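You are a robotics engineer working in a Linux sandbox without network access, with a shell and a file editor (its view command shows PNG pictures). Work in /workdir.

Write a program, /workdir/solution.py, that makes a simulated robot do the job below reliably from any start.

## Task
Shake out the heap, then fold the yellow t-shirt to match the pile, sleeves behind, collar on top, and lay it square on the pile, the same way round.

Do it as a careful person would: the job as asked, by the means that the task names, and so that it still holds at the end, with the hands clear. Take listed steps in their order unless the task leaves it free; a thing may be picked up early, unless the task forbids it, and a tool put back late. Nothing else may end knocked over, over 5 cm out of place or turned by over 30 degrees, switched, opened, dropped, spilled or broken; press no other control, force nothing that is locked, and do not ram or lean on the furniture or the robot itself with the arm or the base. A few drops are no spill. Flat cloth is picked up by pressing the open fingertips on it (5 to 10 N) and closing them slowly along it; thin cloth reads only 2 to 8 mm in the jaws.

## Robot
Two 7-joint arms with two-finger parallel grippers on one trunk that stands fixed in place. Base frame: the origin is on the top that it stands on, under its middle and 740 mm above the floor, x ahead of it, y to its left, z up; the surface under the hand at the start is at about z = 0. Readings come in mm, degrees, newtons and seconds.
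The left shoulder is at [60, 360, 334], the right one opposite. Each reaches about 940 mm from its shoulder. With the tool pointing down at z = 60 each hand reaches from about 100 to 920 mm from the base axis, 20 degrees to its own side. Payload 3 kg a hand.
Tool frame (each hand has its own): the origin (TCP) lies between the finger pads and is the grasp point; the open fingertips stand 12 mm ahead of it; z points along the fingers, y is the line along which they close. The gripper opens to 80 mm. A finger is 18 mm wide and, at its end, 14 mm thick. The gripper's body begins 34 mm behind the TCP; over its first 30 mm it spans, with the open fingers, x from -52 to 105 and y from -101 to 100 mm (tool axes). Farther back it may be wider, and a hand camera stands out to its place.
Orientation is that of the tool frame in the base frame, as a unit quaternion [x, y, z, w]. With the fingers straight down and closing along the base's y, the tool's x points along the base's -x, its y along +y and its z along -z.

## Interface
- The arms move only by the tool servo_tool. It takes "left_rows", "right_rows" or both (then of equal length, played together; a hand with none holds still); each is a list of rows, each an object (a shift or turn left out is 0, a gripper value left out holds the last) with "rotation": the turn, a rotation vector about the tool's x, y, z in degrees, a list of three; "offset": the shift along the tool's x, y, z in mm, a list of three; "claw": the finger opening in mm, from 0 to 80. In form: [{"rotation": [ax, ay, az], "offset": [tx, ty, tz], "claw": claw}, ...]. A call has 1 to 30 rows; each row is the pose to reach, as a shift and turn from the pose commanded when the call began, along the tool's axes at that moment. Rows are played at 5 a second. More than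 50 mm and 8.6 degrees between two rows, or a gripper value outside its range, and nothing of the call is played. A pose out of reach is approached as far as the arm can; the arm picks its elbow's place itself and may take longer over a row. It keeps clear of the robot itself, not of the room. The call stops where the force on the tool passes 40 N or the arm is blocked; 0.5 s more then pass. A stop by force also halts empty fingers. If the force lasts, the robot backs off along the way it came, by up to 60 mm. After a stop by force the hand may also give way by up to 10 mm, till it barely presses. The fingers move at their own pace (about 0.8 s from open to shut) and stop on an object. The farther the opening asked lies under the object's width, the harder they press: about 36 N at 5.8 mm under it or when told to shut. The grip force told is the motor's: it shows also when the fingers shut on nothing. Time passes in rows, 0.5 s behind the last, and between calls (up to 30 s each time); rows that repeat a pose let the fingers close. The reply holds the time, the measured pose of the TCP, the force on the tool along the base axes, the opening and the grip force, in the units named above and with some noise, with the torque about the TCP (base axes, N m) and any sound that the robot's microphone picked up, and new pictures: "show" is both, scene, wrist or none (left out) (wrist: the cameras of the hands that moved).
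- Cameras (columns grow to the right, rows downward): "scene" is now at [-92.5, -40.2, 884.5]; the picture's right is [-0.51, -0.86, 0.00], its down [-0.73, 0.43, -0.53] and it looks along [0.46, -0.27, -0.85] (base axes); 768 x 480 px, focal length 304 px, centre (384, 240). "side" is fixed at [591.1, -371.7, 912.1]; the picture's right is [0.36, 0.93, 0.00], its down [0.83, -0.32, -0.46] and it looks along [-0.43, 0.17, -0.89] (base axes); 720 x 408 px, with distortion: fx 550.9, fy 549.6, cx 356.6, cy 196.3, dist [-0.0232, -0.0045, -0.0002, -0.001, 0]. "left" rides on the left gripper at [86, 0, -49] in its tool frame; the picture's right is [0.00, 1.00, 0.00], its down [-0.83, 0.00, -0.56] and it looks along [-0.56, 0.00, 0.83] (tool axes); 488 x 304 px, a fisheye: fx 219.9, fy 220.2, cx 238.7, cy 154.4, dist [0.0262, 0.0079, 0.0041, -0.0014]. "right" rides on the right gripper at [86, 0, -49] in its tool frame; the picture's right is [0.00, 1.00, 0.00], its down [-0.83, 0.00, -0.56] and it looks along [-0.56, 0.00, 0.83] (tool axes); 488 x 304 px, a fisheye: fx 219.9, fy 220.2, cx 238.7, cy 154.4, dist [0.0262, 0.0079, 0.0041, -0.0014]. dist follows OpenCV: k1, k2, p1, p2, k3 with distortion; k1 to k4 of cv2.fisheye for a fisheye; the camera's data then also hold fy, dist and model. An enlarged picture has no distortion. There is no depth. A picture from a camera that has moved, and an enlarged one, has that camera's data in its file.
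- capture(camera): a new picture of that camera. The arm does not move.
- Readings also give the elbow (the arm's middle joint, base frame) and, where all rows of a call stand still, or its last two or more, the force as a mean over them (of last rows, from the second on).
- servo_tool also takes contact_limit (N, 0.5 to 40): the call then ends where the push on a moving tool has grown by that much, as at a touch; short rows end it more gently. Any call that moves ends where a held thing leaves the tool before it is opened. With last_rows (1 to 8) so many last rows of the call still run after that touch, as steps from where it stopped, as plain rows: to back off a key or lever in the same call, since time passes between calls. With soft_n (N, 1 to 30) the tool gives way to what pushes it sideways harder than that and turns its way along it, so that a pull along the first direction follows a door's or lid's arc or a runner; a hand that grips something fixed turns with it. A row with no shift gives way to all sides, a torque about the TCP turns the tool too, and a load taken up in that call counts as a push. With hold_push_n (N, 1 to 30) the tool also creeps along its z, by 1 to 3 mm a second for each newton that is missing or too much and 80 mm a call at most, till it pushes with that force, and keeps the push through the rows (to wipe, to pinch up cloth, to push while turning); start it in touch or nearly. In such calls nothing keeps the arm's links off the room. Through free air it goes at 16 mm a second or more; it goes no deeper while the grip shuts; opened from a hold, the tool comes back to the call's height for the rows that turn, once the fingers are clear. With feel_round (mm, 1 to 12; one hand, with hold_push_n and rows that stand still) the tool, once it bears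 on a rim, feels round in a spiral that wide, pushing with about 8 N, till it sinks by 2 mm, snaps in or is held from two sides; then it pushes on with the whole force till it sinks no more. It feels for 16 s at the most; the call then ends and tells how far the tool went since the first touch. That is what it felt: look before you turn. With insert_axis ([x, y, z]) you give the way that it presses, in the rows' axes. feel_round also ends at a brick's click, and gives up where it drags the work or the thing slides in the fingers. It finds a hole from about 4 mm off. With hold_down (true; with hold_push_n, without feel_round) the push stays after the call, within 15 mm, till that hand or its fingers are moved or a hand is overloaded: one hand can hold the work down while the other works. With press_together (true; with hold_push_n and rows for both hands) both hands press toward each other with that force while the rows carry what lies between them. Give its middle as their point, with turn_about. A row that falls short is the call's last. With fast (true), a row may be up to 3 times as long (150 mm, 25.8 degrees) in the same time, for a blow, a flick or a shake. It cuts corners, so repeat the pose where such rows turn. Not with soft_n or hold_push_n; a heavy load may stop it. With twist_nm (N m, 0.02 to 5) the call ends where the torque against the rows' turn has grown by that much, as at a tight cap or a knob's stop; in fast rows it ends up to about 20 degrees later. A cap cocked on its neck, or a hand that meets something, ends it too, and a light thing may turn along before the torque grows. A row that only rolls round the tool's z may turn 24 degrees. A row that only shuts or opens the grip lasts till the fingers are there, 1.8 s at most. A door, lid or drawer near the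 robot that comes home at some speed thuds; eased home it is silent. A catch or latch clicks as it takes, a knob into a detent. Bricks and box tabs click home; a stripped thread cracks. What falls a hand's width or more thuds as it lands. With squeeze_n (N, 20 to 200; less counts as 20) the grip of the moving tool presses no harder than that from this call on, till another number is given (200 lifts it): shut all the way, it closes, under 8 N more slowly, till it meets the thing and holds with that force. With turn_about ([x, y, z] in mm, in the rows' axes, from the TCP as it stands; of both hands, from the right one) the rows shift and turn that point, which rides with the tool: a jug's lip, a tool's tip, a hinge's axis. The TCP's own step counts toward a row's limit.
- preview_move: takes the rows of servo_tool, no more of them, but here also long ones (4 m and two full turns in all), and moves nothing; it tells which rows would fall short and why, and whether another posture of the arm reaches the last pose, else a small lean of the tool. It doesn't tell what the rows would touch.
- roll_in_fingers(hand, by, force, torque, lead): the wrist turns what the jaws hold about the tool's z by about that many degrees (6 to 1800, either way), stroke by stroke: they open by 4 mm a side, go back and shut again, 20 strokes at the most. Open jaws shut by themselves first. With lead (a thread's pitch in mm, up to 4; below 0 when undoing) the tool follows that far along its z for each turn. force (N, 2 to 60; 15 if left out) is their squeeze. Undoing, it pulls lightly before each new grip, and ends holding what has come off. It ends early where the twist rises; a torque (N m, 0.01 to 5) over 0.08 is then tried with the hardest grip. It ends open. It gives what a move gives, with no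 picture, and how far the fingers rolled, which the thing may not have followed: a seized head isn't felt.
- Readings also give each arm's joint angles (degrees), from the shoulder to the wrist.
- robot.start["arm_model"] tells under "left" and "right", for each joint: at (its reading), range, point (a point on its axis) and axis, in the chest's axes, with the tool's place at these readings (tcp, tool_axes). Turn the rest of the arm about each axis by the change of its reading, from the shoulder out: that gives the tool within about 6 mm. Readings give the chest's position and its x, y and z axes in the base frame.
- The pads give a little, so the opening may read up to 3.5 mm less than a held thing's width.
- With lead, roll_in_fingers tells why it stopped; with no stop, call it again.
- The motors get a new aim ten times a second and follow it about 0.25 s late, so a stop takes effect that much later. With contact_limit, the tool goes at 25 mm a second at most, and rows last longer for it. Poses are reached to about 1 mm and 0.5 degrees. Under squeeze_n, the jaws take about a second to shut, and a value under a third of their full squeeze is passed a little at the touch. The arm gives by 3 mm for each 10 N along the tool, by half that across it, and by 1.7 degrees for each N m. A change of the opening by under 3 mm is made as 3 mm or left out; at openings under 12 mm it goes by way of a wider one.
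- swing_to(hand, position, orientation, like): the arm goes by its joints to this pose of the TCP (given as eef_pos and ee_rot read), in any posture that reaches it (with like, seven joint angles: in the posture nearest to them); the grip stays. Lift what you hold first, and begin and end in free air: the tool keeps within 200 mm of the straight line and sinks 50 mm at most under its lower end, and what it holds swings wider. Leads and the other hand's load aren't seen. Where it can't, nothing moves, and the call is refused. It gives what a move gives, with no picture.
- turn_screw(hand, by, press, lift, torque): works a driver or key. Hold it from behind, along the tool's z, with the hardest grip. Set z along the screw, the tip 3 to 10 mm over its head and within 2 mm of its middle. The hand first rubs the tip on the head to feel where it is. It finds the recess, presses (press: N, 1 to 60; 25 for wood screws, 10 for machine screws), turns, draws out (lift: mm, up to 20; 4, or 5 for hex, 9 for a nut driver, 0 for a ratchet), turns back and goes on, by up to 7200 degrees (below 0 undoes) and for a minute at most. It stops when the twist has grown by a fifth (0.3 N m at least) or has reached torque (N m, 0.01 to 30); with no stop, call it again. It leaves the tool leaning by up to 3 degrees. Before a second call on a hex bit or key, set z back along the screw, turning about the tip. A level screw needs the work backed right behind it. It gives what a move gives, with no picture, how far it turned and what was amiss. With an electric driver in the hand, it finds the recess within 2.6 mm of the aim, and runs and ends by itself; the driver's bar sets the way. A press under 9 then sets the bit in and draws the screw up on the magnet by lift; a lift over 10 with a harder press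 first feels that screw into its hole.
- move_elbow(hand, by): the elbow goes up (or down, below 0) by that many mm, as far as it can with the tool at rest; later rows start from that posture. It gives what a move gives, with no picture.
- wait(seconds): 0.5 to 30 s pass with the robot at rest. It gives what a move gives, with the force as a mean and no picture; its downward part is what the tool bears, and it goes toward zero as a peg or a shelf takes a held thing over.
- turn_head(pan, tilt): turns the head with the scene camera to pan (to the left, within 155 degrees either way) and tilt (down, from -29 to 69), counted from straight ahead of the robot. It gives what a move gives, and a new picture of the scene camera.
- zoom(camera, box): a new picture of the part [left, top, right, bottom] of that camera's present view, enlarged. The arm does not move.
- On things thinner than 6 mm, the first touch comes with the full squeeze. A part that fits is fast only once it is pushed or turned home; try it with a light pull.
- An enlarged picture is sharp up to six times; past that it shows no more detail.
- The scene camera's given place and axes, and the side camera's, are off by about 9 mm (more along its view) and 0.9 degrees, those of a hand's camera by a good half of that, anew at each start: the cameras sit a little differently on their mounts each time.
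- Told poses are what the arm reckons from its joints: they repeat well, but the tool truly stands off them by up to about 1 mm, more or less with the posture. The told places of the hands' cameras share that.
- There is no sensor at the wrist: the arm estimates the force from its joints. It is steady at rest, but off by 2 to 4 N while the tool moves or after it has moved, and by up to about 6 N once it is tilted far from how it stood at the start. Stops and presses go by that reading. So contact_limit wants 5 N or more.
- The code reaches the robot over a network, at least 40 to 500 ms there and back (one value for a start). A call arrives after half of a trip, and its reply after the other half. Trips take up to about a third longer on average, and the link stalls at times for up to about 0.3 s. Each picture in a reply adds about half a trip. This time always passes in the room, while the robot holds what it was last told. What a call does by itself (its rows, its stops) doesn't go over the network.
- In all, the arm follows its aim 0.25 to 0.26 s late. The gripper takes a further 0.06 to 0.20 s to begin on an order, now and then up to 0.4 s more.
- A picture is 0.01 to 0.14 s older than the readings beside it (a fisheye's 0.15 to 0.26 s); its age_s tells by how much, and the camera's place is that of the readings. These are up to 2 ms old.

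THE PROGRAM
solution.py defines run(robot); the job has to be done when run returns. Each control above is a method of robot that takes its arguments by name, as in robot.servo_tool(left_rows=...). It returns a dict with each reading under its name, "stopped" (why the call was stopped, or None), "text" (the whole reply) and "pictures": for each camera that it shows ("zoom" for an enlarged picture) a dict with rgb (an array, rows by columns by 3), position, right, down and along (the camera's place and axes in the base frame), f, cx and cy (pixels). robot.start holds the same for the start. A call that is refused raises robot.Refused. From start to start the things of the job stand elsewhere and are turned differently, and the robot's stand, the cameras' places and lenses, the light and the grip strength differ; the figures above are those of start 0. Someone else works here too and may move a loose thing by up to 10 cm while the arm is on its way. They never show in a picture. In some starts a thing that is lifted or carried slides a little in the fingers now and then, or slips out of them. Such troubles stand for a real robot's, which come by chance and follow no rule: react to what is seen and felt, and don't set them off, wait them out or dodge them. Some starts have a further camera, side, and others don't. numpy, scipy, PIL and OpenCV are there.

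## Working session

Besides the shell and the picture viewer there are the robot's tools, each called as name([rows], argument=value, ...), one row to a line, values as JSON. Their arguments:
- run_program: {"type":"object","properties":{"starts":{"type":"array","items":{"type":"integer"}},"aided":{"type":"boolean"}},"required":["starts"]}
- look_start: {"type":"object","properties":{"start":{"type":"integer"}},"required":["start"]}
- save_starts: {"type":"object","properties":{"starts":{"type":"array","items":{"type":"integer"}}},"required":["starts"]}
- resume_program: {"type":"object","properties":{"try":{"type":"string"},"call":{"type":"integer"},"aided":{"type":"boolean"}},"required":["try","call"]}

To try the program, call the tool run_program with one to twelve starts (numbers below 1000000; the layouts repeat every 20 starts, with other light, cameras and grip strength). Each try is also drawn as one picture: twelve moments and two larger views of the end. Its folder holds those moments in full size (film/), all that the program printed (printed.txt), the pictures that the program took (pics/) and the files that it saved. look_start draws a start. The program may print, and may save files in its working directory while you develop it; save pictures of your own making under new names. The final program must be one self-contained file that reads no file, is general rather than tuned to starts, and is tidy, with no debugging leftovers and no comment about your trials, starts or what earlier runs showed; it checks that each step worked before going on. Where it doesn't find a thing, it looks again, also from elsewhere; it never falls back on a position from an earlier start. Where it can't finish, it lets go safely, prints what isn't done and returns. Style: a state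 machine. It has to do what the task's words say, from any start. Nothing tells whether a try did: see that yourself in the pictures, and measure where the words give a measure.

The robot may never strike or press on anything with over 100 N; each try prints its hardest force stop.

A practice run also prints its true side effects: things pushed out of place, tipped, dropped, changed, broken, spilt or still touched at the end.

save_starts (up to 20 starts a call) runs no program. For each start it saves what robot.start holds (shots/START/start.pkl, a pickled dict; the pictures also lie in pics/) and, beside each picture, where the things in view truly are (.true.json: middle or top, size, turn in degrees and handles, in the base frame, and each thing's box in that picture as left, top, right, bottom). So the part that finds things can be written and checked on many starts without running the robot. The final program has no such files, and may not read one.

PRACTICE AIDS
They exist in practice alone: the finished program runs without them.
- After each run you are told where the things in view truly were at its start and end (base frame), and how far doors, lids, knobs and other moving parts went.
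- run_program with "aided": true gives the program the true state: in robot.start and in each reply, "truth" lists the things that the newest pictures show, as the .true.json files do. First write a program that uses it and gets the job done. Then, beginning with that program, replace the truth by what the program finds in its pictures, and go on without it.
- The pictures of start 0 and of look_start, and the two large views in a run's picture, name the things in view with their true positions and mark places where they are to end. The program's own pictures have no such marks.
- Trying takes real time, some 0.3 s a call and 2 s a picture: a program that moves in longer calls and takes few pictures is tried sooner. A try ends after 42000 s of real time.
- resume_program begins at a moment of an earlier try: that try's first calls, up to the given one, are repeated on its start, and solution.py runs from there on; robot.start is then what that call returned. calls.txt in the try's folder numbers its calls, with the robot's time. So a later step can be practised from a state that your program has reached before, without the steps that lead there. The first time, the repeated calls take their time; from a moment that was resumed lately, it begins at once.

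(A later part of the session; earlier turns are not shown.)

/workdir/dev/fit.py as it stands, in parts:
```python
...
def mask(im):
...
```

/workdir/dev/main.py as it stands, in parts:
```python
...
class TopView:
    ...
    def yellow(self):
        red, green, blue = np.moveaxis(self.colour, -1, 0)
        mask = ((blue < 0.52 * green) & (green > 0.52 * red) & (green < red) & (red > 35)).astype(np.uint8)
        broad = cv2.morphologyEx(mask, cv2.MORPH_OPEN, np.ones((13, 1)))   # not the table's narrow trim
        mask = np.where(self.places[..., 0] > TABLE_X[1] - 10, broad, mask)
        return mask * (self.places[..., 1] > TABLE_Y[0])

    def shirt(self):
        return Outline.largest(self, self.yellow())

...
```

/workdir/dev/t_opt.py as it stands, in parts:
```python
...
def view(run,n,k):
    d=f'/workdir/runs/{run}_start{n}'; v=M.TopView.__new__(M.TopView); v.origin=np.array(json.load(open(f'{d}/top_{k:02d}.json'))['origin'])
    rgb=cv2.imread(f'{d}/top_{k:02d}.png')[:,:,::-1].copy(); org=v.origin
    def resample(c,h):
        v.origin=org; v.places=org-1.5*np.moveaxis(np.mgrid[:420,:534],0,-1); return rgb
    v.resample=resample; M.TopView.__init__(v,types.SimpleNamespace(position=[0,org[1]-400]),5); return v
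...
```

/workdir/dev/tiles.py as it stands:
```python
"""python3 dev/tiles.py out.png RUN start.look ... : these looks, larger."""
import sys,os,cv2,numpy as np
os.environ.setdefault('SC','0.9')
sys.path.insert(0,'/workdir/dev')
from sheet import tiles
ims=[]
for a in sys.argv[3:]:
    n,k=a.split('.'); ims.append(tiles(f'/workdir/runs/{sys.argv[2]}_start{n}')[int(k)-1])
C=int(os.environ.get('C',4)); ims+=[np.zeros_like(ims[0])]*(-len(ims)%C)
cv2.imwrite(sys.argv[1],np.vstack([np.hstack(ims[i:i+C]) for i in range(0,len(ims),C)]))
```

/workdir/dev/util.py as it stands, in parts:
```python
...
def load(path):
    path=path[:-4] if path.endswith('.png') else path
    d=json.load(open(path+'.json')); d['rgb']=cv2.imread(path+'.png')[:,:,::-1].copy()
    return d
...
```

View /tmp/a.png

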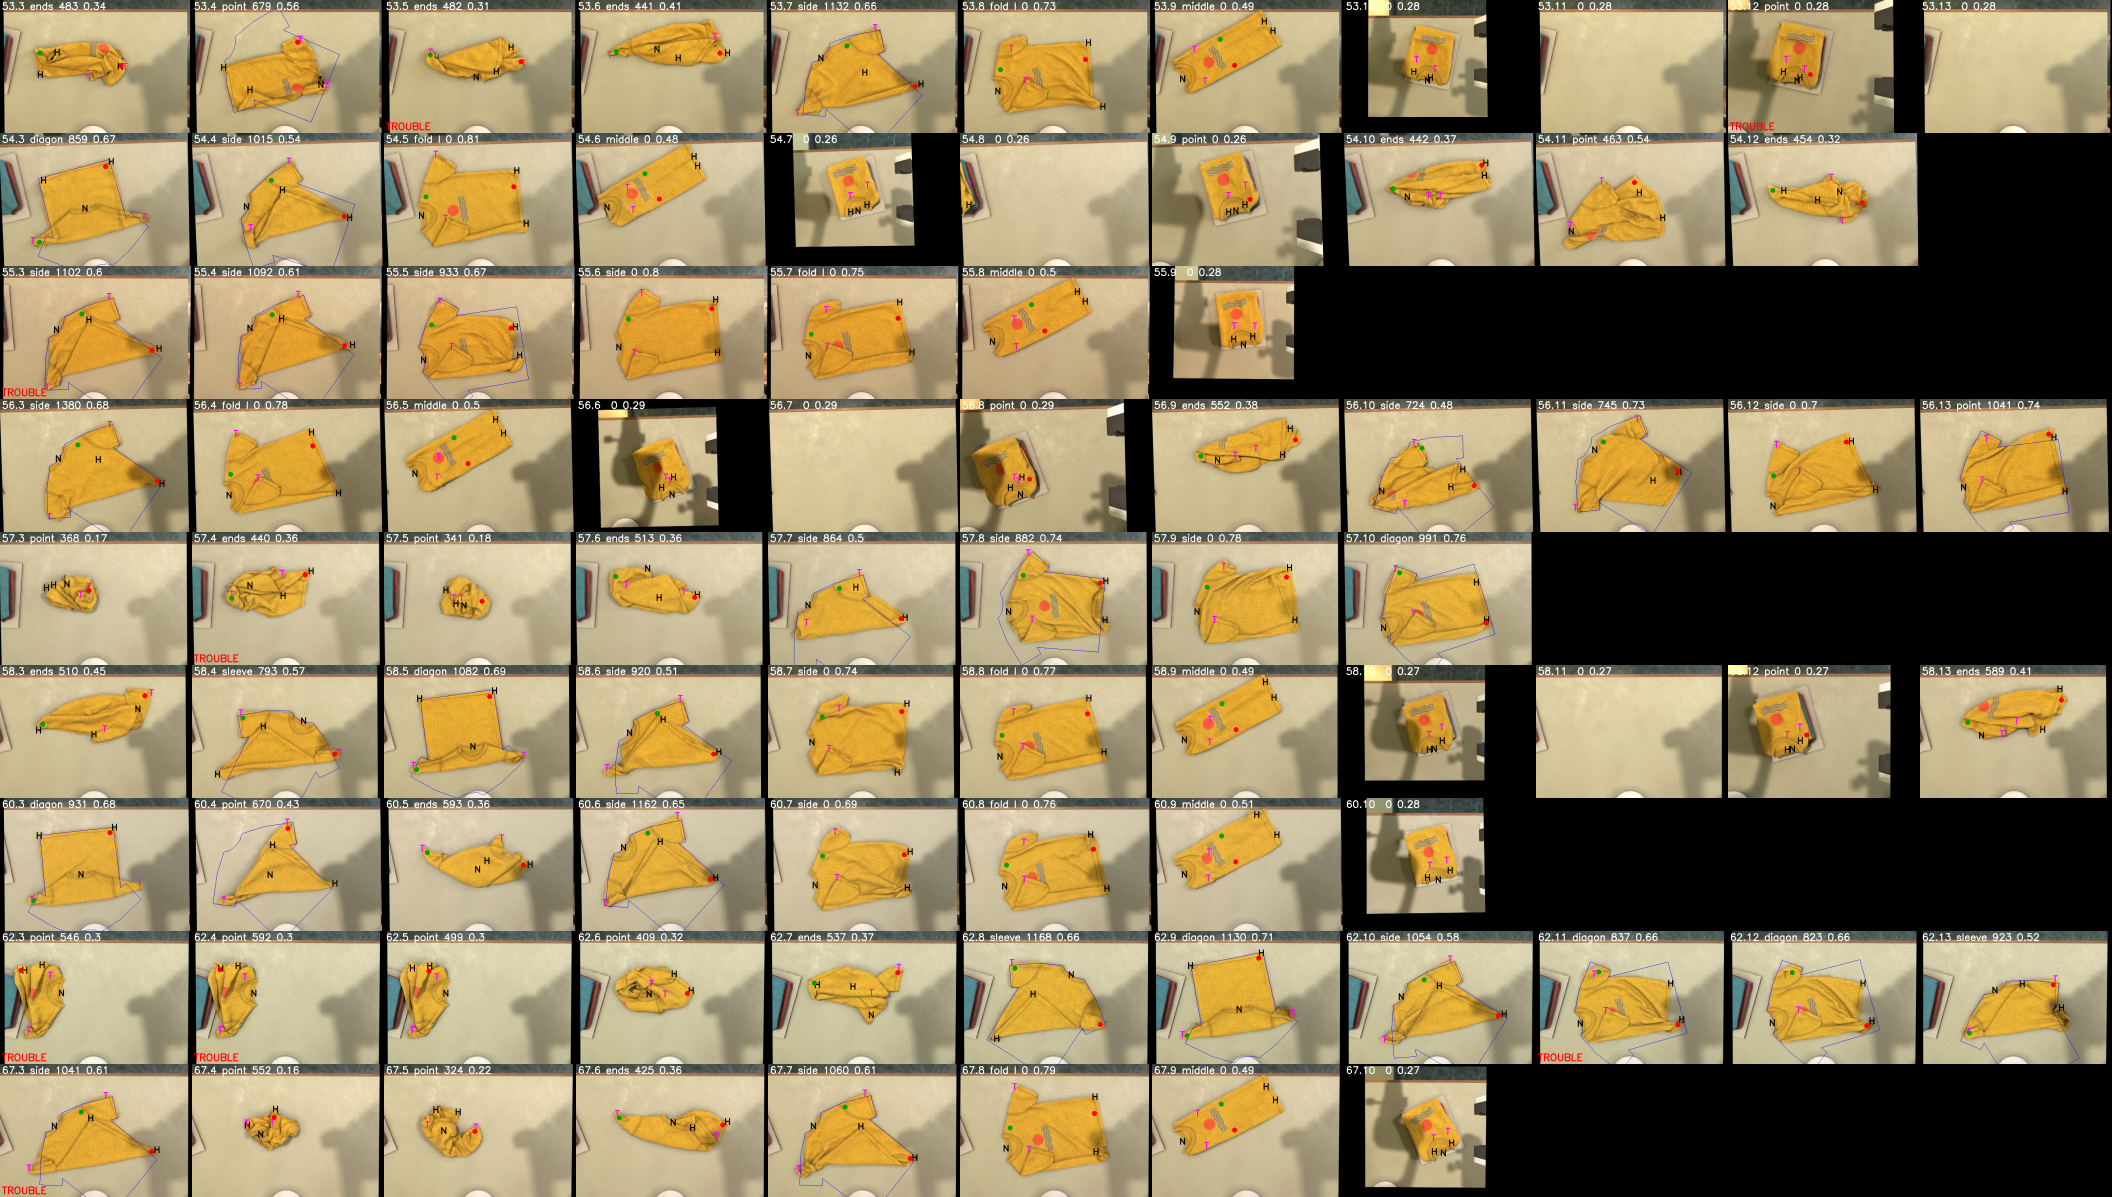

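```bash
cd /workdir; SC=0.9 C=4 python3 dev/tiles.py /tmp/a.png 021 55.5 56.12 56.13 57.8 57.9 57.10 62.11 60.4 53.4 62.3 57.2 57.4; f(){ sed -E 's/ q\[[^]]*\] el\[[^]]*\]//g' | cut -c1-170; }; for s in 53 57 58 67; do echo "== $s"; grep -B4 "TROUBLE" runs/021_start$s/log.txt | head -24 | f; done; echo == 55;  grep -B5 "TROUBLE" runs/021_start55/log.txt | f; echo == 62; grep -B4 "TROUBLE" runs/021_start62/log.txt | f
```

```text
== 53
  servo_tool r2368 s173 l[416,-161,21] w34.4 f[0,0,3] r[399,-544,20] w33.8 f[2,-1,3] 
  servo_tool r2621 s179 l[417,-162,19] w7.0 f[0,-1,9] r[399,-545,15] w4.9 f[2,-1,9] 
  servo_tool r2779 s183 l[451,-156,435] w6.3 f[-1,0,0] r[451,-536,437] w4.8 f[1,0,0] 
  servo_tool r2876 s185 l[450,-102,438] w0.0 f[0,-1,0] r[450,-589,440] w4.8 f[0,0,1] stopped in row 6 (left hand): the held thing left the tool; the commanded pose i
TROUBLE the cloth is not in the fingers
--
DRAG_OUT
  swing_to  r7006 s396 l[589,299,300] w29.7 f[1,-1,-4] r[345,36,196] w29.8 f[0,-2,3] 
  servo_tool r7020 s398 l[589,299,300] w29.7 f[1,-1,-4] r[344,36,88] w33.8 f[2,-3,3] 
  servo_tool r7119 s401 l[589,299,300] w29.7 f[1,-1,-4] r[345,36,71] w0.0 f[-1,-2,7] 
TROUBLE the cloth is not in the fingers
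--
DRAG_OUT
  swing_to  r7271 s419 l[590,300,300] w44.7 f[0,-2,-2] r[348,35,197] w45.2 f[0,-2,1] 
  servo_tool r7279 s421 l[590,300,300] w44.7 f[0,-2,-2] r[348,35,87] w39.2 f[0,-2,3] 
  servo_tool r7311 s423 l[590,300,300] w44.7 f[0,-2,-2] r[348,35,80] w0.0 f[0,-2,2] 
TROUBLE the cloth is not in the fingers
--
DRAG_OUT
  swing_to  r7398 s439 l[590,300,300] w44.7 f[0,0,-2] r[346,35,196] w44.8 f[1,-2,2] 
  servo_tool r7403 s441 l[590,300,300] w44.7 f[-1,0,-2] r[346,35,88] w44.8 f[0,-2,3] 
  servo_tool r7432 s443 l[590,300,300] w44.7 f[-1,0,-2] r[346,35,81] w0.0 f[0,-1,5] 
TROUBLE the cloth is not in the fingers
--
== 57
  servo_tool r605 s76 l[421,-154,22] w34.2 f[0,-2,2] r[315,-528,21] w34.5 f[2,0,0] 
  servo_tool r788 s83 l[421,-154,18] w7.0 f[-1,-1,11] r[314,-528,16] w5.5 f[-1,3,10] 
  servo_tool r933 s88 l[448,-150,436] w3.8 f[1,-1,-2] r[449,-540,438] w5.2 f[2,2,-2] 
  servo_tool r988 s90 l[449,-120,438] w3.8 f[2,0,0] r[450,-572,438] w0.0 f[2,0,0] stopped in row 5 (left hand): the force on the tool changed by as much as was as
TROUBLE the cloth is not in the fingers
--
  servo_tool r2005 s143 l[383,-137,21] w34.5 f[2,-2,3] r[462,-429,21] w33.6 f[1,2,1] 
  servo_tool r2245 s150 l[384,-137,18] w6.7 f[0,-2,9] r[462,-429,18] w3.5 f[0,1,9] 
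  servo_tool r2362 s153 l[448,-195,435] w6.4 f[2,-1,-1] r[446,-498,436] w3.2 f[1,2,0] 
  servo_tool r2489 s156 l[450,-126,439] w6.1 f[2,0,0] r[449,-564,440] w0.0 f[3,2,0] stopped in row 8 (left hand): the force on the tool changed by as much as was as
TROUBLE the cloth is not in the fingers
== 58
  servo_tool r708 s82 l[419,-146,21] w33.6 f[0,1,1] r[394,-531,21] w34.2 f[1,-1,0] 
  servo_tool r884 s89 l[421,-145,19] w6.1 f[0,2,9] r[395,-531,17] w3.5 f[-1,0,5] 
  servo_tool r958 s92 l[450,-152,435] w5.8 f[-1,1,0] r[448,-539,437] w3.5 f[1,-1,0] 
  servo_tool r1016 s95 l[450,-87,440] w0.0 f[0,-1,0] r[451,-603,439] w3.5 f[0,-1,-2] stopped in row 7 (left hand): the held thing left the tool; the commanded pose i
TROUBLE the cloth is not in the fingers
== 67
  servo_tool r1209 s136 l[454,-308,22] w34.6 f[1,-3,4] r[290,-602,21] w34.0 f[1,0,1] 
  servo_tool r1368 s142 l[455,-308,15] w4.6 f[2,-1,8] r[291,-602,14] w5.1 f[0,0,1] 
  servo_tool r1451 s146 l[422,-208,433] w4.3 f[0,-2,2] r[421,-542,433] w5.1 f[-1,-1,0] 
  servo_tool r1496 s148 l[420,-166,435] w4.3 f[1,0,3] r[420,-583,434] w0.0 f[0,1,0] stopped in row 5 (right hand): the held thing left the tool; the commanded pose 
TROUBLE the cloth is not in the fingers
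== 55
  swing_to  r1195 s123 l[590,300,300] w44.2 f[-3,-1,-1] r[304,-604,130] w45.2 f[0,-1,0] 
  swing_to  r1201 s126 l[453,-310,130] w44.2 f[-1,1,1] r[305,-604,130] w45.2 f[0,-2,0] 
  servo_tool r1215 s128 l[455,-310,21] w34.3 f[0,0,1] r[304,-602,21] w34.3 f[0,-1,1] 
  servo_tool r1375 s135 l[456,-312,15] w3.4 f[-1,0,7] r[305,-603,16] w5.1 f[0,0,3] 
  servo_tool r1406 s136 l[456,-312,15] w3.4 f[-2,0,3] r[305,-603,16] w5.1 f[0,2,4] stopped in row 1 (right hand): the force on the tool passed its limit at 47 N (t
TROUBLE stopped in row 1 (right hand): the force on the tool passed its limit at 47 N (the readings are from after the stop); the commanded pose is now the measured one
== 62
DRAG_OUT
  swing_to  r1245 s108 l[590,300,300] w44.4 f[1,-1,1] r[489,-62,196] w44.7 f[-1,0,0] 
  servo_tool r1248 s110 l[590,300,300] w44.4 f[1,-1,1] r[488,-64,87] w33.6 f[0,0,2] 
  servo_tool r1423 s116 l[590,300,300] w44.4 f[0,-1,1] r[488,-63,28] w0.0 f[1,0,6] 
TROUBLE the cloth is not in the fingers
--
DRAG_OUT
  swing_to  r1576 s128 l[590,300,300] w44.4 f[1,-1,1] r[493,-84,196] w44.7 f[0,-1,0] 
  servo_tool r1580 s129 l[590,300,300] w44.4 f[1,-1,1] r[493,-84,87] w38.6 f[0,0,2] 
  servo_tool r1586 s131 l[590,300,300] w44.4 f[0,-1,1] r[493,-84,78] w0.0 f[-1,-1,2] 
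TROUBLE the cloth is not in the fingers
--
  swing_to  r6389 s369 l[492,-237,131] w44.7 f[2,0,0] r[276,-573,130] w44.4 f[0,0,0] 
  servo_tool r6428 s372 l[481,-228,21] w33.9 f[1,0,1] r[265,-562,21] w34.5 f[0,1,1] 
  servo_tool r6508 s374 l[481,-229,16] w6.4 f[1,-2,7] r[265,-562,13] w3.5 f[-4,6,38] 
  servo_tool r6532 s374 l[482,-229,17] w6.1 f[0,0,3] r[264,-561,14] w3.5 f[0,0,3] stopped in row 1 (right hand): the force on the tool passed its limit at 68 N (t
TROUBLE stopped in row 1 (right hand): the force on the tool passed its limit at 68 N (the readings are from after the stop); the commanded pose is now the measured one
```

View /tmp/a.png

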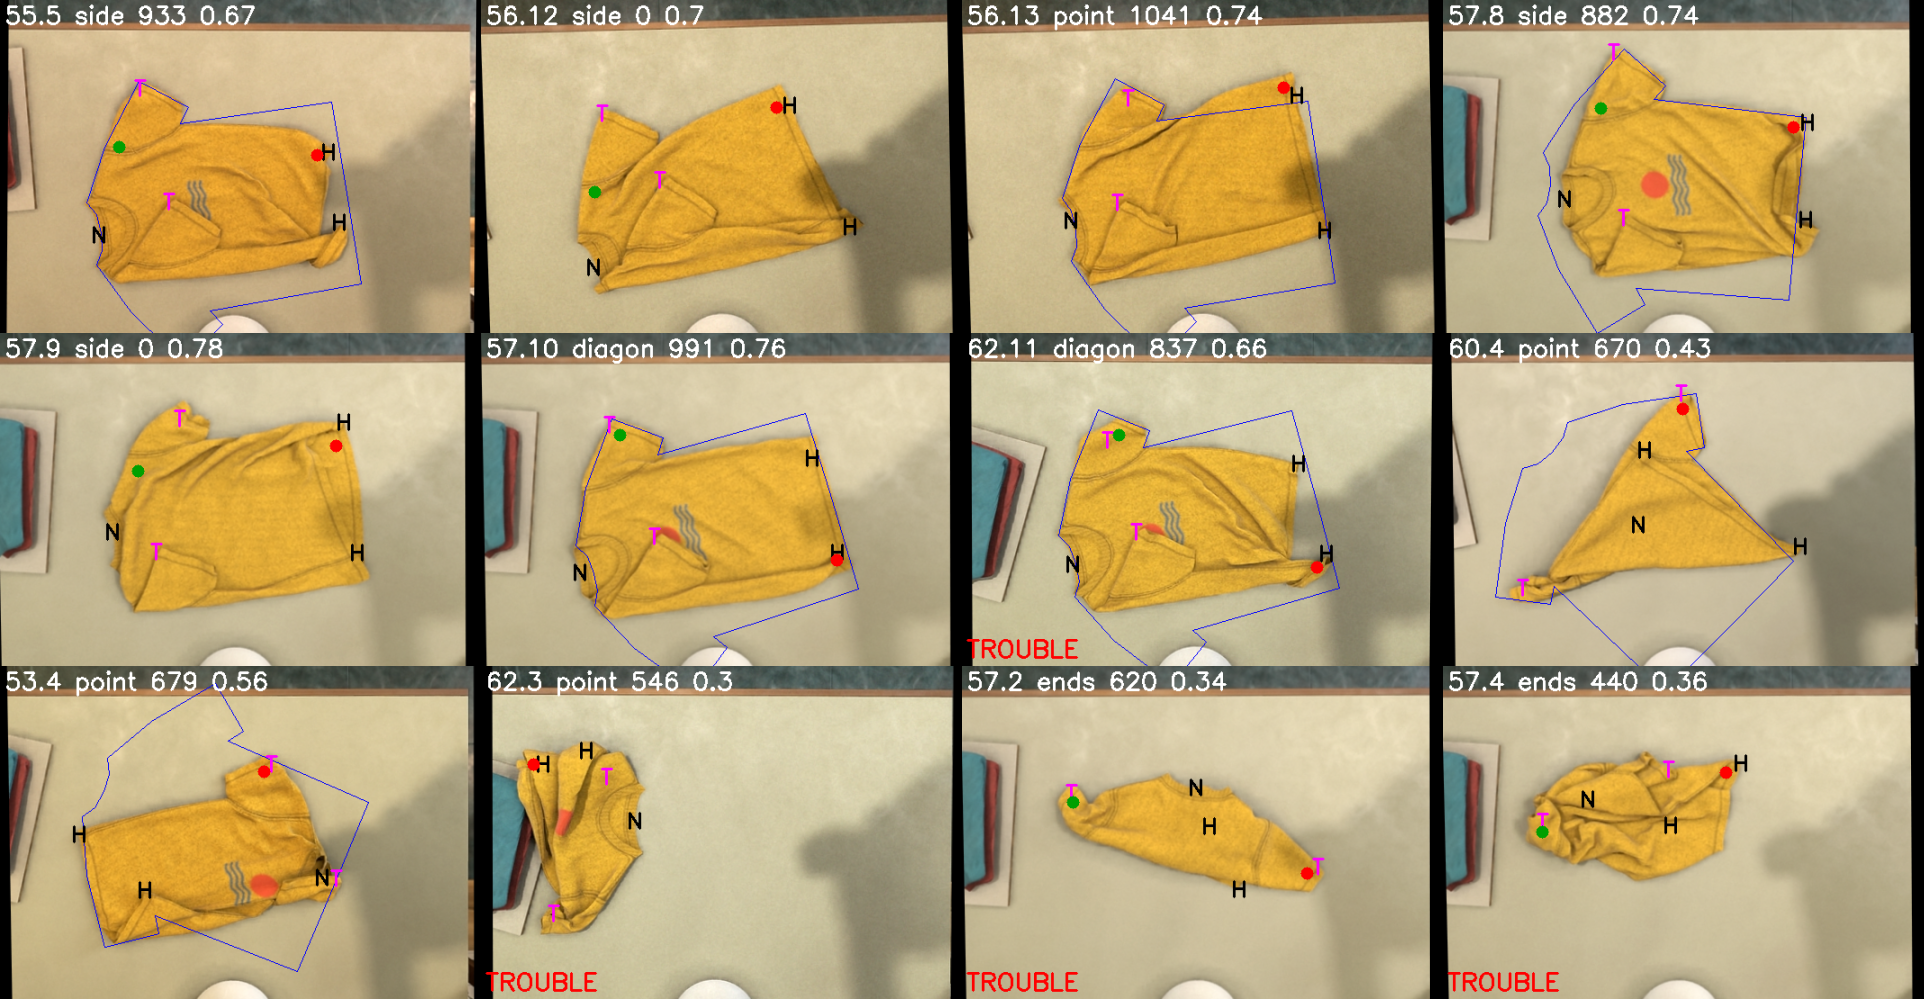

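```bash
cd /workdir; python3 - <<'E'
import pickle,glob,numpy as np
for n in range(20):
    try: s=pickle.load(open(f'shots/{n}/start.pkl','rb'))
    except Exception as e: print(n,e); continue
    print(n,np.round(s['left_eef_pos']),np.round(s['left_joint angles']),np.round(s['left_elbow']),'| R',np.round(s['right_eef_pos']),np.round(s['right_joint angles'][:3]),np.round(s['right_elbow']))
E
for d in runs/*_start12 runs/*_start32; do echo $d; head -2 $d/log.txt 2>/dev/null| tail -1 | cut -c1-120; done; grep -A14 "^SPREAD" runs/021_start62/log.txt | head -15 | sed -E 's/ q\[[^]]*\] el\[[^]]*\]//g' | cut -c1-170; grep -h "passed its limit" runs/0{17,20,21}_start*/log.txt | grep servo | sed -E 's/ el\[[^]]*\]//g; s/the force on the tool passed its limit//' | cut -c1-160
python3 - <<'E'
import sys; sys.path.insert(0,'/workdir/dev')
import t_opt as T, numpy as np, cv2
v=T.view('021',56,6); r,g,b=np.moveaxis(v.colour,-1,0)
im=np.hstack([v.rgb[:,:,::-1],cv2.applyColorMap(np.clip(b/g*255,0,255).astype(np.uint8),cv2.COLORMAP_TURBO),cv2.applyColorMap(np.clip((g/r-.5)*400,0,255).astype(np.uint8),cv2.COLORMAP_TURBO)])
cv2.imwrite('/tmp/a.png',im)
for x in range(120,300,10): print(x,v.colour[225,x].round(),(b/g)[225,x].round(2),(g/r)[225,x].round(2))
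E
```

```text
0 [579. -16. 291.] [ 32.  18.   5. 101.  -2.  61.  37.] [206. 262. 609.] | R [ 376. -457.  289.] [-22. -37.   5.] [ -55. -307.  635.]
1 [607. -14. 307.] [30. 21.  5. 93. -2. 65. 36.] [222. 258. 599.] | R [ 363. -499.  308.] [-26. -38.   1.] [ -56. -303.  634.]
2 [540. -29. 264.] [ 35.  16.   4. 108.  -1.  56.  40.] [192. 260. 616.] | R [ 385. -478.  350.] [-19. -38.  -1.] [ -61. -319.  635.]
3 [538. -58. 358.] [38. 14.  4. 96. -1. 70. 42.] [182. 258. 619.] | R [ 336. -479.  366.] [-21. -48.  -2.] [-108. -299.  607.]
4 [475. -95. 364.] [ 13.  13.  39. 100.  -9.  70.  53.] [181. 280. 627.] | R [ 337. -419.  330.] [  2. -52. -13.] [-139. -387.  591.]
5 [486. -11. 329.] [ 36.   3.   5. 115.  -0.  62.  41.] [136. 296. 645.] | R [ 421. -522.  372.] [-24. -29.  -0.] [ -12. -328.  651.]
6 [572. -71. 295.] [39. 23.  1. 93. -1. 64. 40.] [213. 234. 593.] | R [ 354. -522.  338.] [-29. -39.   0.] [ -58. -293.  631.]
7 [645.  -7. 285.] [28. 28.  5. 87. -2. 66. 33.] [250. 250. 576.] | R [ 310. -452.  355.] [ -4. -57. -13.] [-162. -364.  573.]
8 [556. -44. 301.] [ 35.  17.   4. 100.  -1.  63.  40.] [198. 255. 611.] | R [ 385. -583.  275.] [-36. -23.   1.] [  24. -331.  657.]
9 [485. -17. 320.] [ 37.   4.   4. 115.  -0.  61.  42.] [139. 292. 643.] | R [ 435. -533.  366.] [-25. -25.   0.] [   7. -334.  655.]
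10 [ 555. -100.  338.] [39. 23.  5. 86. -2. 71. 44.] [209. 230. 594.] | R [ 376. -511.  367.] [-24. -37.  -1.] [ -55. -310.  636.]
11 [555. -73. 284.] [36. 21.  5. 97. -2. 62. 42.] [210. 240. 598.] | R [ 461. -484.  311.] [-18. -21.   1.] [  27. -348.  659.]
12 [604. -57. 313.] [34. 25.  5. 86. -2. 68. 39.] [231. 239. 585.] | R [ 399. -422.  371.] [ -9. -39.  -1.] [ -71. -342.  632.]
13 [485. -20. 336.] [ 38.   4.   4. 114.  -0.  63.  42.] [137. 293. 644.] | R [ 382. -480.  308.] [-22. -36.   1.] [ -48. -315.  639.]
14 [595. -19. 332.] [31. 19.  4. 93. -2. 68. 36.] [211. 260. 606.] | R [ 357. -459.  343.] [-16. -44.  -2.] [ -96. -316.  618.]
15 [610. -16. 367.] [30. 20.  5. 86. -2. 74. 35.] [217. 260. 602.] | R [ 320. -499.  354.] [-25. -49.  -2.] [-108. -285.  604.]
16 [615. -48. 308.] [34. 26.  2. 85. -1. 68. 37.] [235. 236. 581.] | R [ 398. -492.  357.] [-20. -34.  -1.] [ -44. -325.  642.]
17 [553. -19. 304.] [ 34.  14.   4. 104.  -1.  62.  38.] [187. 268. 621.] | R [ 413. -435.  362.] [-11. -35.  -1.] [ -51. -339.  640.]
18 [479. -76. 375.] [ 44.   8.   2. 102.  -0.  70.  46.] [149. 269. 635.] | R [ 431. -497.  355.] [-20. -28.   0.] [ -10. -333.  652.]
19 [594. -15. 351.] [31. 18.  4. 92. -1. 70. 36.] [206. 264. 610.] | R [ 358. -466.  290.] [  4. -44. -24.] [-100. -405.  615.]
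runs/016_start12
   hang l[484,-268,250] q[40,56,24,47,1,86,-96] el[273,140,446] r[368,-332,249] q[2,-31,3,160,2,60,-26] el[-34,-360,647]
runs/017_start12
  swing_to  r6 s3 l[450,380,300] w80.1 f[0,0,-1] q[-32,-29,28] el[5,281,646] r[399,-421,371] w80.1 f[0,0,-1] q[-9,-39,-1
runs/*_start32
SPREAD
   foothold [-8, 1] [10, 5] yaws [-90, -36]
  swing_to  r522 s68 l[590,300,300] w80.0 f[2,0,0] r[298,-520,130] w44.7 f[-1,0,-1] 
  swing_to  r526 s70 l[435,-171,130] w80.0 f[1,-1,-2] r[298,-521,130] w44.7 f[-1,-1,-1] 
  servo_tool r543 s72 l[427,-165,21] w34.5 f[0,-1,-1] r[290,-514,21] w33.9 f[0,-1,0] 
  servo_tool r752 s78 l[427,-164,18] w7.2 f[-1,-1,9] r[290,-513,16] w4.3 f[1,0,12] 
  servo_tool r879 s83 l[449,-156,434] w6.7 f[0,-1,-1] r[452,-535,437] w4.1 f[0,2,0] 
  servo_tool r944 s86 l[450,-108,438] w6.4 f[1,-1,-1] r[450,-583,439] w0.9 f[0,0,0] stopped in row 5 (right hand): the held thing left the tool; the commanded pose 
  servo_tool r961 s86 l[450,-114,440] w6.4 f[1,-1,0] r[450,-577,440] w0.9 f[-1,-1,0] 
  servo_tool r1035 s90 l[450,-114,440] w6.4 f[1,0,0] r[450,-576,440] w0.9 f[-1,0,0] 
  servo_tool r1160 s95 l[216,-109,24] w6.4 f[2,-2,2] r[295,-566,24] w0.9 f[1,0,0] 
  servo_tool r1220 s97 l[229,-120,129] w44.4 f[1,-1,0] r[308,-577,130] w44.7 f[-1,-1,0] 
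INSPECT
  swing_to  r1225 s100 l[590,301,300] w44.4 f[1,-1,0] r[308,-577,129] w44.7 f[-1,-1,0] 
  swing_to  r1234 s104 l[590,300,300] w44.4 f[1,-1,0] r[489,-370,560] w44.7 f[0,0,-1] 
  servo_tool r4453 s219 l[429,-143,17] w4.8 f[-1,0,1] q[56,45,0] r[384,-572,16] w3.6 f[0,-1,2] q[-33,21,0] stopped in row 5 (right hand):  at 48 N (t
  servo_tool r1295 s96 l[431,-141,18] w7.4 f[-1,0,2] q[55,45,0] r[389,-546,16] w3.4 f[-1,-2,3] q[-27,20,-2] stopped in row 5 (right hand):  at 47 N (t
  servo_tool r4806 s312 l[374,-156,17] w3.8 f[-1,0,4] q[59,42,1] r[458,-500,16] w2.9 f[-1,0,2] q[-20,23,1] stopped in row 5 (right hand):  at 49 N (t
  servo_tool r1720 s122 l[452,-312,15] w2.7 f[-1,-1,1] q[59,69,2] r[293,-576,15] w3.6 f[2,0,4] q[-38,18,6] stopped in row 5 (right hand):  at 48 N (t
  servo_tool r2599 s162 l[418,-173,16] w3.7 f[-2,2,1] q[57,48,1] r[392,-517,15] w4.1 f[1,2,7] q[-22,20,-2] stopped in row 5 (right hand):  at 54 N (t
  servo_tool r2685 s172 l[373,-153,17] w3.7 f[0,0,3] q[58,42,1] r[411,-512,16] w4.4 f[-2,-2,1] q[-22,20,-1] stopped in row 5 (right hand):  at 54 N (t
  servo_tool r6967 s400 l[590,300,300] w44.3 f[1,-1,0] q[17,0,-11] r[447,-378,15] w3.4 f[-1,1,4] q[-2,21,0] stopped in row 5 (right hand):  at 46 N (t
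  servo_tool r1406 s136 l[456,-312,15] w3.4 f[-2,0,3] q[58,70,3] r[305,-603,16] w5.1 f[0,2,4] q[-33,19,-2] stopped in row 1 (right hand):  at 47 N (t
  servo_tool r1591 s160 l[450,-306,16] w4.1 f[-2,-2,3] q[58,67,3] r[325,-606,14] w6.1 f[0,0,6] q[-40,20,0] stopped in row 5 (right hand):  at 52 N (t
  servo_tool r5454 s378 l[451,-296,16] w2.4 f[0,-1,0] q[57,65,4] r[302,-505,16] w3.5 f[1,-1,7] q[-33,14,1] stopped in row 5 (right hand):  at 46 N (t
  servo_tool r3714 s249 l[454,-310,16] w2.2 f[-1,0,4] q[58,69,4] r[292,-536,16] w3.8 f[1,-1,5] q[-38,15,1] stopped in row 5 (right hand):  at 49 N (t
  servo_tool r6532 s374 l[482,-229,17] w6.1 f[0,0,3] q[52,56,3] r[264,-561,14] w3.5 f[0,0,3] q[-11,18,-19] stopped in row 1 (right hand):  at 68 N (t
  servo_tool r2226 s185 l[375,-156,16] w4.2 f[0,-1,4] q[59,43,0] r[421,-507,16] w3.5 f[-1,0,1] q[-16,21,-3] stopped in row 5 (right hand):  at 54 N (t
120 [76. 68. 45.] 0.66 0.89
130 [77. 68. 44.] 0.65 0.88
140 [67. 58. 34.] 0.59 0.87
150 [58. 50. 26.] 0.52 0.86
160 [59. 52. 28.] 0.54 0.88
170 [93. 67. 18.] 0.27 0.72
180 [94. 67. 15.] 0.22 0.71
190 [97. 69. 18.] 0.26 0.71
200 [86. 61. 13.] 0.21 0.71
210 [87. 61. 14.] 0.23 0.7
220 [97. 35. 16.] 0.46 0.36
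230 [89. 31. 12.] 0.39 0.35
240 [133.  92.  29.] 0.32 0.69
250 [175. 130.  40.] 0.31 0.74
260 [169. 125.  38.] 0.3 0.74
270 [168. 126.  39.] 0.31 0.75
280 [171. 127.  39.] 0.31 0.74
290 [162. 119.  36.] 0.3 0.73
```

View /tmp/a.png

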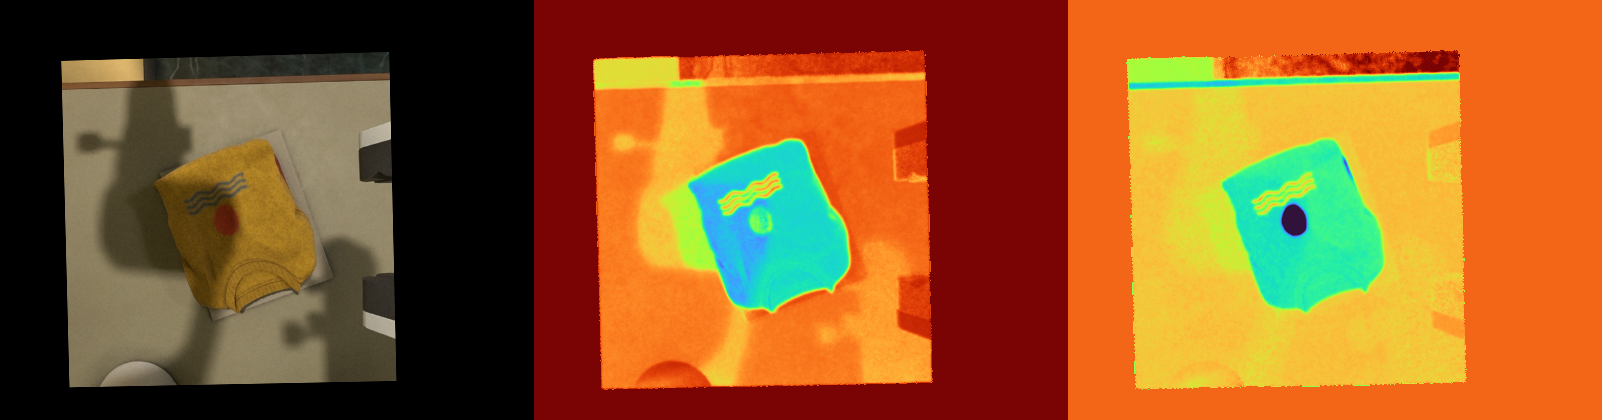

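save_starts(starts=[52,72,92,44,64,84,73,74,75,76,77,78,79,80,81,82,83,85,86,87])

```text
shots/52: start.pkl, pics/000_scene.true.json, pics/000_right.true.json, pics/000_left.true.json, pics/000_side.true.json
shots/72: start.pkl, pics/000_scene.true.json, pics/000_right.true.json, pics/000_left.true.json, pics/000_side.true.json
shots/92: start.pkl, pics/000_scene.true.json, pics/000_right.true.json, pics/000_left.true.json, pics/000_side.true.json
shots/44: start.pkl, pics/000_scene.true.json, pics/000_right.true.json, pics/000_left.true.json, pics/000_side.true.json
shots/64: start.pkl, pics/000_scene.true.json, pics/000_right.true.json, pics/000_left.true.json, pics/000_side.true.json
shots/84: start.pkl, pics/000_scene.true.json, pics/000_right.true.json, pics/000_left.true.json, pics/000_side.true.json
shots/73: start.pkl, pics/000_scene.true.json, pics/000_right.true.json, pics/000_left.true.json, pics/000_side.true.json
shots/74: start.pkl, pics/000_scene.true.json, pics/000_right.true.json, pics/000_left.true.json, pics/000_side.true.json
shots/75: start.pkl, pics/000_scene.true.json, pics/000_right.true.json, pics/000_left.true.json, pics/000_side.true.json
shots/76: start.pkl, pics/000_scene.true.json, pics/000_right.true.json, pics/000_left.true.json, pics/000_side.true.json
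shots/77: start.pkl, pics/000_scene.true.json, pics/000_right.true.json, pics/000_left.true.json, pics/000_side.true.json
shots/78: start.pkl, pics/000_scene.true.json, pics/000_right.true.json, pics/000_left.true.json, pics/000_side.true.json
shots/79: start.pkl, pics/000_scene.true.json, pics/000_right.true.json, pics/000_left.true.json, pics/000_side.true.json
shots/80: start.pkl, pics/000_scene.true.json, pics/000_right.true.json, pics/000_left.true.json, pics/000_side.true.json
shots/81: start.pkl, pics/000_scene.true.json, pics/000_right.true.json, pics/000_left.true.json, pics/000_side.true.json
shots/82: start.pkl, pics/000_scene.true.json, pics/000_right.true.json, pics/000_left.true.json, pics/000_side.true.json
shots/83: start.pkl, pics/000_scene.true.json, pics/000_right.true.json, pics/000_left.true.json, pics/000_side.true.json
shots/85: start.pkl, pics/000_scene.true.json, pics/000_right.true.json, pics/000_left.true.json, pics/000_side.true.json
shots/86: start.pkl, pics/000_scene.true.json, pics/000_right.true.json, pics/000_left.true.json, pics/000_side.true.json
shots/87: start.pkl, pics/000_scene.true.json, pics/000_right.true.json, pics/000_left.true.json, pics/000_side.true.json
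```

```bash
cd /workdir; python3 - <<'E'
import pickle,glob,numpy as np,re
for n in [52,72,92,44,64,84,73,74,75,76,77,78,79,80,81,82,83,85,86,87]:
    s=pickle.load(open(f'shots/{n}/start.pkl','rb'))
    print(n,np.round(s['left_eef_pos']),np.round(s['left_joint angles'][:3]),np.round(s['left_elbow']),'| R',np.round(s['right_eef_pos']),np.round(s['right_joint angles'][:3]),np.round(s['right_elbow']))
for f in sorted(glob.glob('runs/02[01]_start*/log.txt')):
    L=open(f).read()
    if 'LAY_ON_PILE' in L:
        seg=L.split('LAY_ON_PILE')[1].split('CHECK_PILE')[0]
        q=np.array([[int(x) for x in m] for m in re.findall(r' l\[.*? q\[(-?\d+),(-?\d+),(-?\d+)\] el\[(-?\d+),(-?\d+)',seg)])
        print(f[5:16],'q3',q[:,2].min(),q[:,2].max(),'last',q[-1],'ymax',q[:,4].max(),end=' | ')
import sys; sys.path.insert(0,'/workdir/dev')
import t_opt as T, cv2, os
print()
for d in sorted(glob.glob('/workdir/runs/0[12][701]_start*')):
    run,n=os.path.basename(d).split('_start')
    if run not in('017','020','021'): continue
    out=[]
    for p in sorted(glob.glob(d+'/top_*.png')):
        v=T.view(run,int(n),int(p[-6:-4])); o=v.shirt()
        if o is None: continue
        r,g,b=np.moveaxis(v.colour,-1,0); ins=cv2.erode((v.yellow()*o.mask).astype(np.uint8),np.ones((5,5)))>0; outs=v.on_table&(cv2.dilate(o.mask.astype(np.uint8),np.ones((9,9)))==0)&(g<r)&(g>.52*r)&(r>35)
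        out.append([np.median((b/g)[ins]),np.percentile((b/g)[ins],99.5),np.median((b/g)[outs]) if outs.sum()>50 else 1,np.percentile((b/g)[outs],.3) if outs.sum()>50 else 1])
    if out: o=np.array(out); print(f'{run}.{n} shirt {o[:,0].min():.2f}-{o[:,0].max():.2f} hi {o[:,1].max():.2f} tab {o[:,2].min():.2f} lo {o[:,3].min():.2f}',end=' | ')
E
```

```text
52 [507. -93. 321.] [-8. 31. 65.] [260. 314. 588.] | R [ 416. -489.  375.] [-19. -32.  -1.] [ -32. -330.  646.]
72 [558. -47. 338.] [36. 16.  4.] [193. 257. 614.] | R [ 328. -406.  318.] [  4. -54. -13.] [-148. -394.  584.]
92 [484. -33. 363.] [38.  4.  4.] [137. 291. 644.] | R [ 394. -544.  288.] [-30. -26.   2.] [   5. -325.  654.]
44 [578. -30. 325.] [34. 18.  4.] [203. 259. 610.] | R [ 403. -487.  374.] [-19. -34.  -1.] [ -45. -325.  641.]
64 [618. -35. 294.] [31. 26.  5.] [237. 244. 583.] | R [ 363. -470.  328.] [-21. -42.   1.] [ -78. -307.  625.]
84 [541. -12. 313.] [32. 11.  6.] [176. 277. 628.] | R [ 376. -487.  331.] [-23. -38.   1.] [ -57. -310.  635.]
73 [485. -14. 265.] [37.  7.  5.] [154. 282. 637.] | R [ 400. -553.  268.] [-32. -23.   2.] [  23. -334.  657.]
74 [557. -57. 334.] [36. 18.  4.] [196. 252. 610.] | R [ 405. -466.  285.] [-18. -30.   1.] [ -22. -331.  649.]
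75 [595. -97. 309.] [38. 29.  3.] [235. 216. 569.] | R [ 355. -542.  333.] [-32. -36.   0.] [ -43. -295.  637.]
76 [483. -45. 365.] [34.  5. 10.] [143. 287. 641.] | R [ 380. -425.  370.] [-10. -42.  -1.] [ -89. -336.  624.]
77 [558. -42. 331.] [32. 16.  7.] [195. 262. 615.] | R [ 457. -495.  343.] [-19. -23.  -0.] [  15. -345.  657.]
78 [557. -59. 337.] [37. 18.  4.] [197. 251. 610.] | R [ 442. -462.  365.] [-14. -28.  -0.] [ -15. -341.  651.]
79 [ 550. -103.  284.] [18. 28. 31.] [246. 256. 581.] | R [ 338. -493.  342.] [-26. -45.   0.] [ -91. -288.  615.]
80 [587. -75. 277.] [39. 26.  0.] [226. 223. 580.] | R [ 405. -554.  294.] [-30. -24.   1.] [  15. -332.  656.]
81 [534. -12. 355.] [34.  8.  4.] [163. 283. 634.] | R [ 421. -534.  374.] [-26. -28.  -0.] [  -6. -329.  652.]
82 [583. -34. 293.] [33. 20.  5.] [214. 253. 601.] | R [ 394. -451.  280.] [-16. -33.   1.] [ -38. -329.  644.]
83 [568. -16. 361.] [33. 14.  4.] [187. 271. 622.] | R [ 474. -503.  372.] [-18. -21.  -1.] [  27. -350.  659.]
85 [638. -23. 339.] [29. 27.  5.] [243. 248. 580.] | R [ 383. -552.  294.] [-32. -28.   1.] [  -2. -318.  652.]
86 [586. -81. 294.] [40. 26.  0.] [224. 223. 581.] | R [ 446. -508.  332.] [-22. -23.   1.] [  15. -340.  657.]
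87 [623. -31. 364.] [31. 24.  5.] [233. 249. 588.] | R [ 339. -431.  364.] [-13. -51.  -1.] [-128. -319.  598.]
020_start43 q3 -8 19 last [ 16  26   7 259 292] ymax 354 | 020_start44 q3 -10 28 last [  2  10  10 196 342] ymax 388 | 020_start45 q3 -15 19 last [-10  -1  17 136 349] ymax 438 | 020_start48 q3 -9 17 last [ 15  20   0 240 312] ymax 374 | 020_start49 q3 -8 19 last [ 21  23   9 241 279] ymax 367 | 020_start50 q3 -8 15 last [ 17  23   1 252 302] ymax 373 | 020_start51 q3 -8 17 last [ 12  17   5 227 316] ymax 384 | 021_start53 q3 -8 13 last [ 22  22  -4 244 291] ymax 381 | 021_start54 q3 -8 44 last [ -3  13  21 209 339] ymax 352 | 021_start55 q3 -9 48 last [ 14  16  -1 223 322] ymax 381 | 021_start56 q3 -18 45 last [ 21  -3 -18 126 362] ymax 442 | 021_start58 q3 -9 18 last [ 14   7  -6 179 339] ymax 387 | 021_start59 q3 -9 47 last [ 16  20   2 236 308] ymax 376 | 021_start60 q3 -10 13 last [ 13  10  -4 193 335] ymax 398 | 021_start66 q3 -18 10 last [ 23   7 -18 177 338] ymax 418 | 021_start67 q3 -12 38 last [  0  -1   6 138 351] ymax 426 | 
017.10 shirt 0.32-0.34 hi 0.47 tab 0.77 lo 0.63 | 017.11 shirt 0.29-0.31 hi 0.47 tab 0.72 lo 0.57 | 017.12 shirt 0.34-0.37 hi 0.50 tab 0.83 lo 0.80 | 017.13 shirt 0.36-0.38 hi 0.50 tab 0.93 lo 0.38 | 017.15 shirt 0.32-0.35 hi 0.48 tab 0.77 lo 0.63 | 017.17 shirt 0.36-0.38 hi 0.49 tab 0.84 lo 0.65 | 017.18 shirt 0.32-0.34 hi 0.48 tab 0.77 lo 0.74 | 017.19 shirt 0.35-0.38 hi 0.50 tab 0.77 lo 0.66 | 017.21 shirt 0.29-0.31 hi 0.48 tab 0.75 lo 0.71 | 017.22 shirt 0.33-0.36 hi 0.48 tab 0.82 lo 0.74 | 017.24 shirt 0.32-0.35 hi 0.49 tab 0.80 lo 0.73 | 017.36 shirt 0.32-0.34 hi 0.49 tab 0.77 lo 0.74 | 020.40 shirt 0.35-0.38 hi 0.49 tab 0.85 lo 0.81 | 020.41 shirt 0.33-0.35 hi 0.50 tab 0.81 lo 0.76 | 020.42 shirt 0.31-0.33 hi 0.49 tab 0.75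 lo 0.69 | 020.43 shirt 0.32-0.35 hi 0.47 tab 0.78 lo 0.52 | 020.44 shirt 0.34-0.36 hi 0.50 tab 0.79 lo 0.60 | 020.45 shirt 0.33-0.36 hi 0.49 tab 0.80 lo 0.60 | 020.46 shirt 0.34-0.35 hi 0.49 tab 0.82 lo 0.78 | 020.47 shirt 0.34-0.35 hi 0.49 tab 0.82 lo 0.56 | 020.48 shirt 0.34-0.36 hi 0.49 tab 0.81 lo 0.61 | 020.49 shirt 0.33-0.35 hi 0.50 tab 0.80 lo 0.56 | 020.50 shirt 0.35-0.37 hi 0.49 tab 0.83 lo 0.64 | 020.51 shirt 0.34-0.36 hi 0.49 tab 0.81 lo 0.61 | 021.53 shirt 0.30-0.32 hi 0.48 tab 0.75 lo 0.55 | 021.54 shirt 0.32-0.36 hi 0.48 tab 0.78 lo 0.60 | 021.55 shirt 0.31-0.34 hi 0.46 tab 0.75 lo 0.56 | 021.56 shirt 0.31-0.33 hi 0.46 tab 0.76 lo 0.51 | 021.57 shirt 0.34-0.36 hi 0.48 tab 0.82 lo 0.78 | 021.58 shirt 0.32-0.34 hi 0.49 tab 0.77 lo 0.55 | 021.59 shirt 0.32-0.35 hi 0.49 tab 0.79 lo 0.54 | 021.60 shirt 0.34-0.37 hi 0.48 tab 0.82 lo 0.56 | 021.62 shirt 0.33-0.35 hi 0.48 tab 0.82 lo 0.78 | 021.66 shirt 0.33-0.35 hi 0.51 tab 0.79 lo 0.53 | 021.67 shirt 0.32-0.35 hi 0.49 tab 0.78 lo 0.53 | 
```

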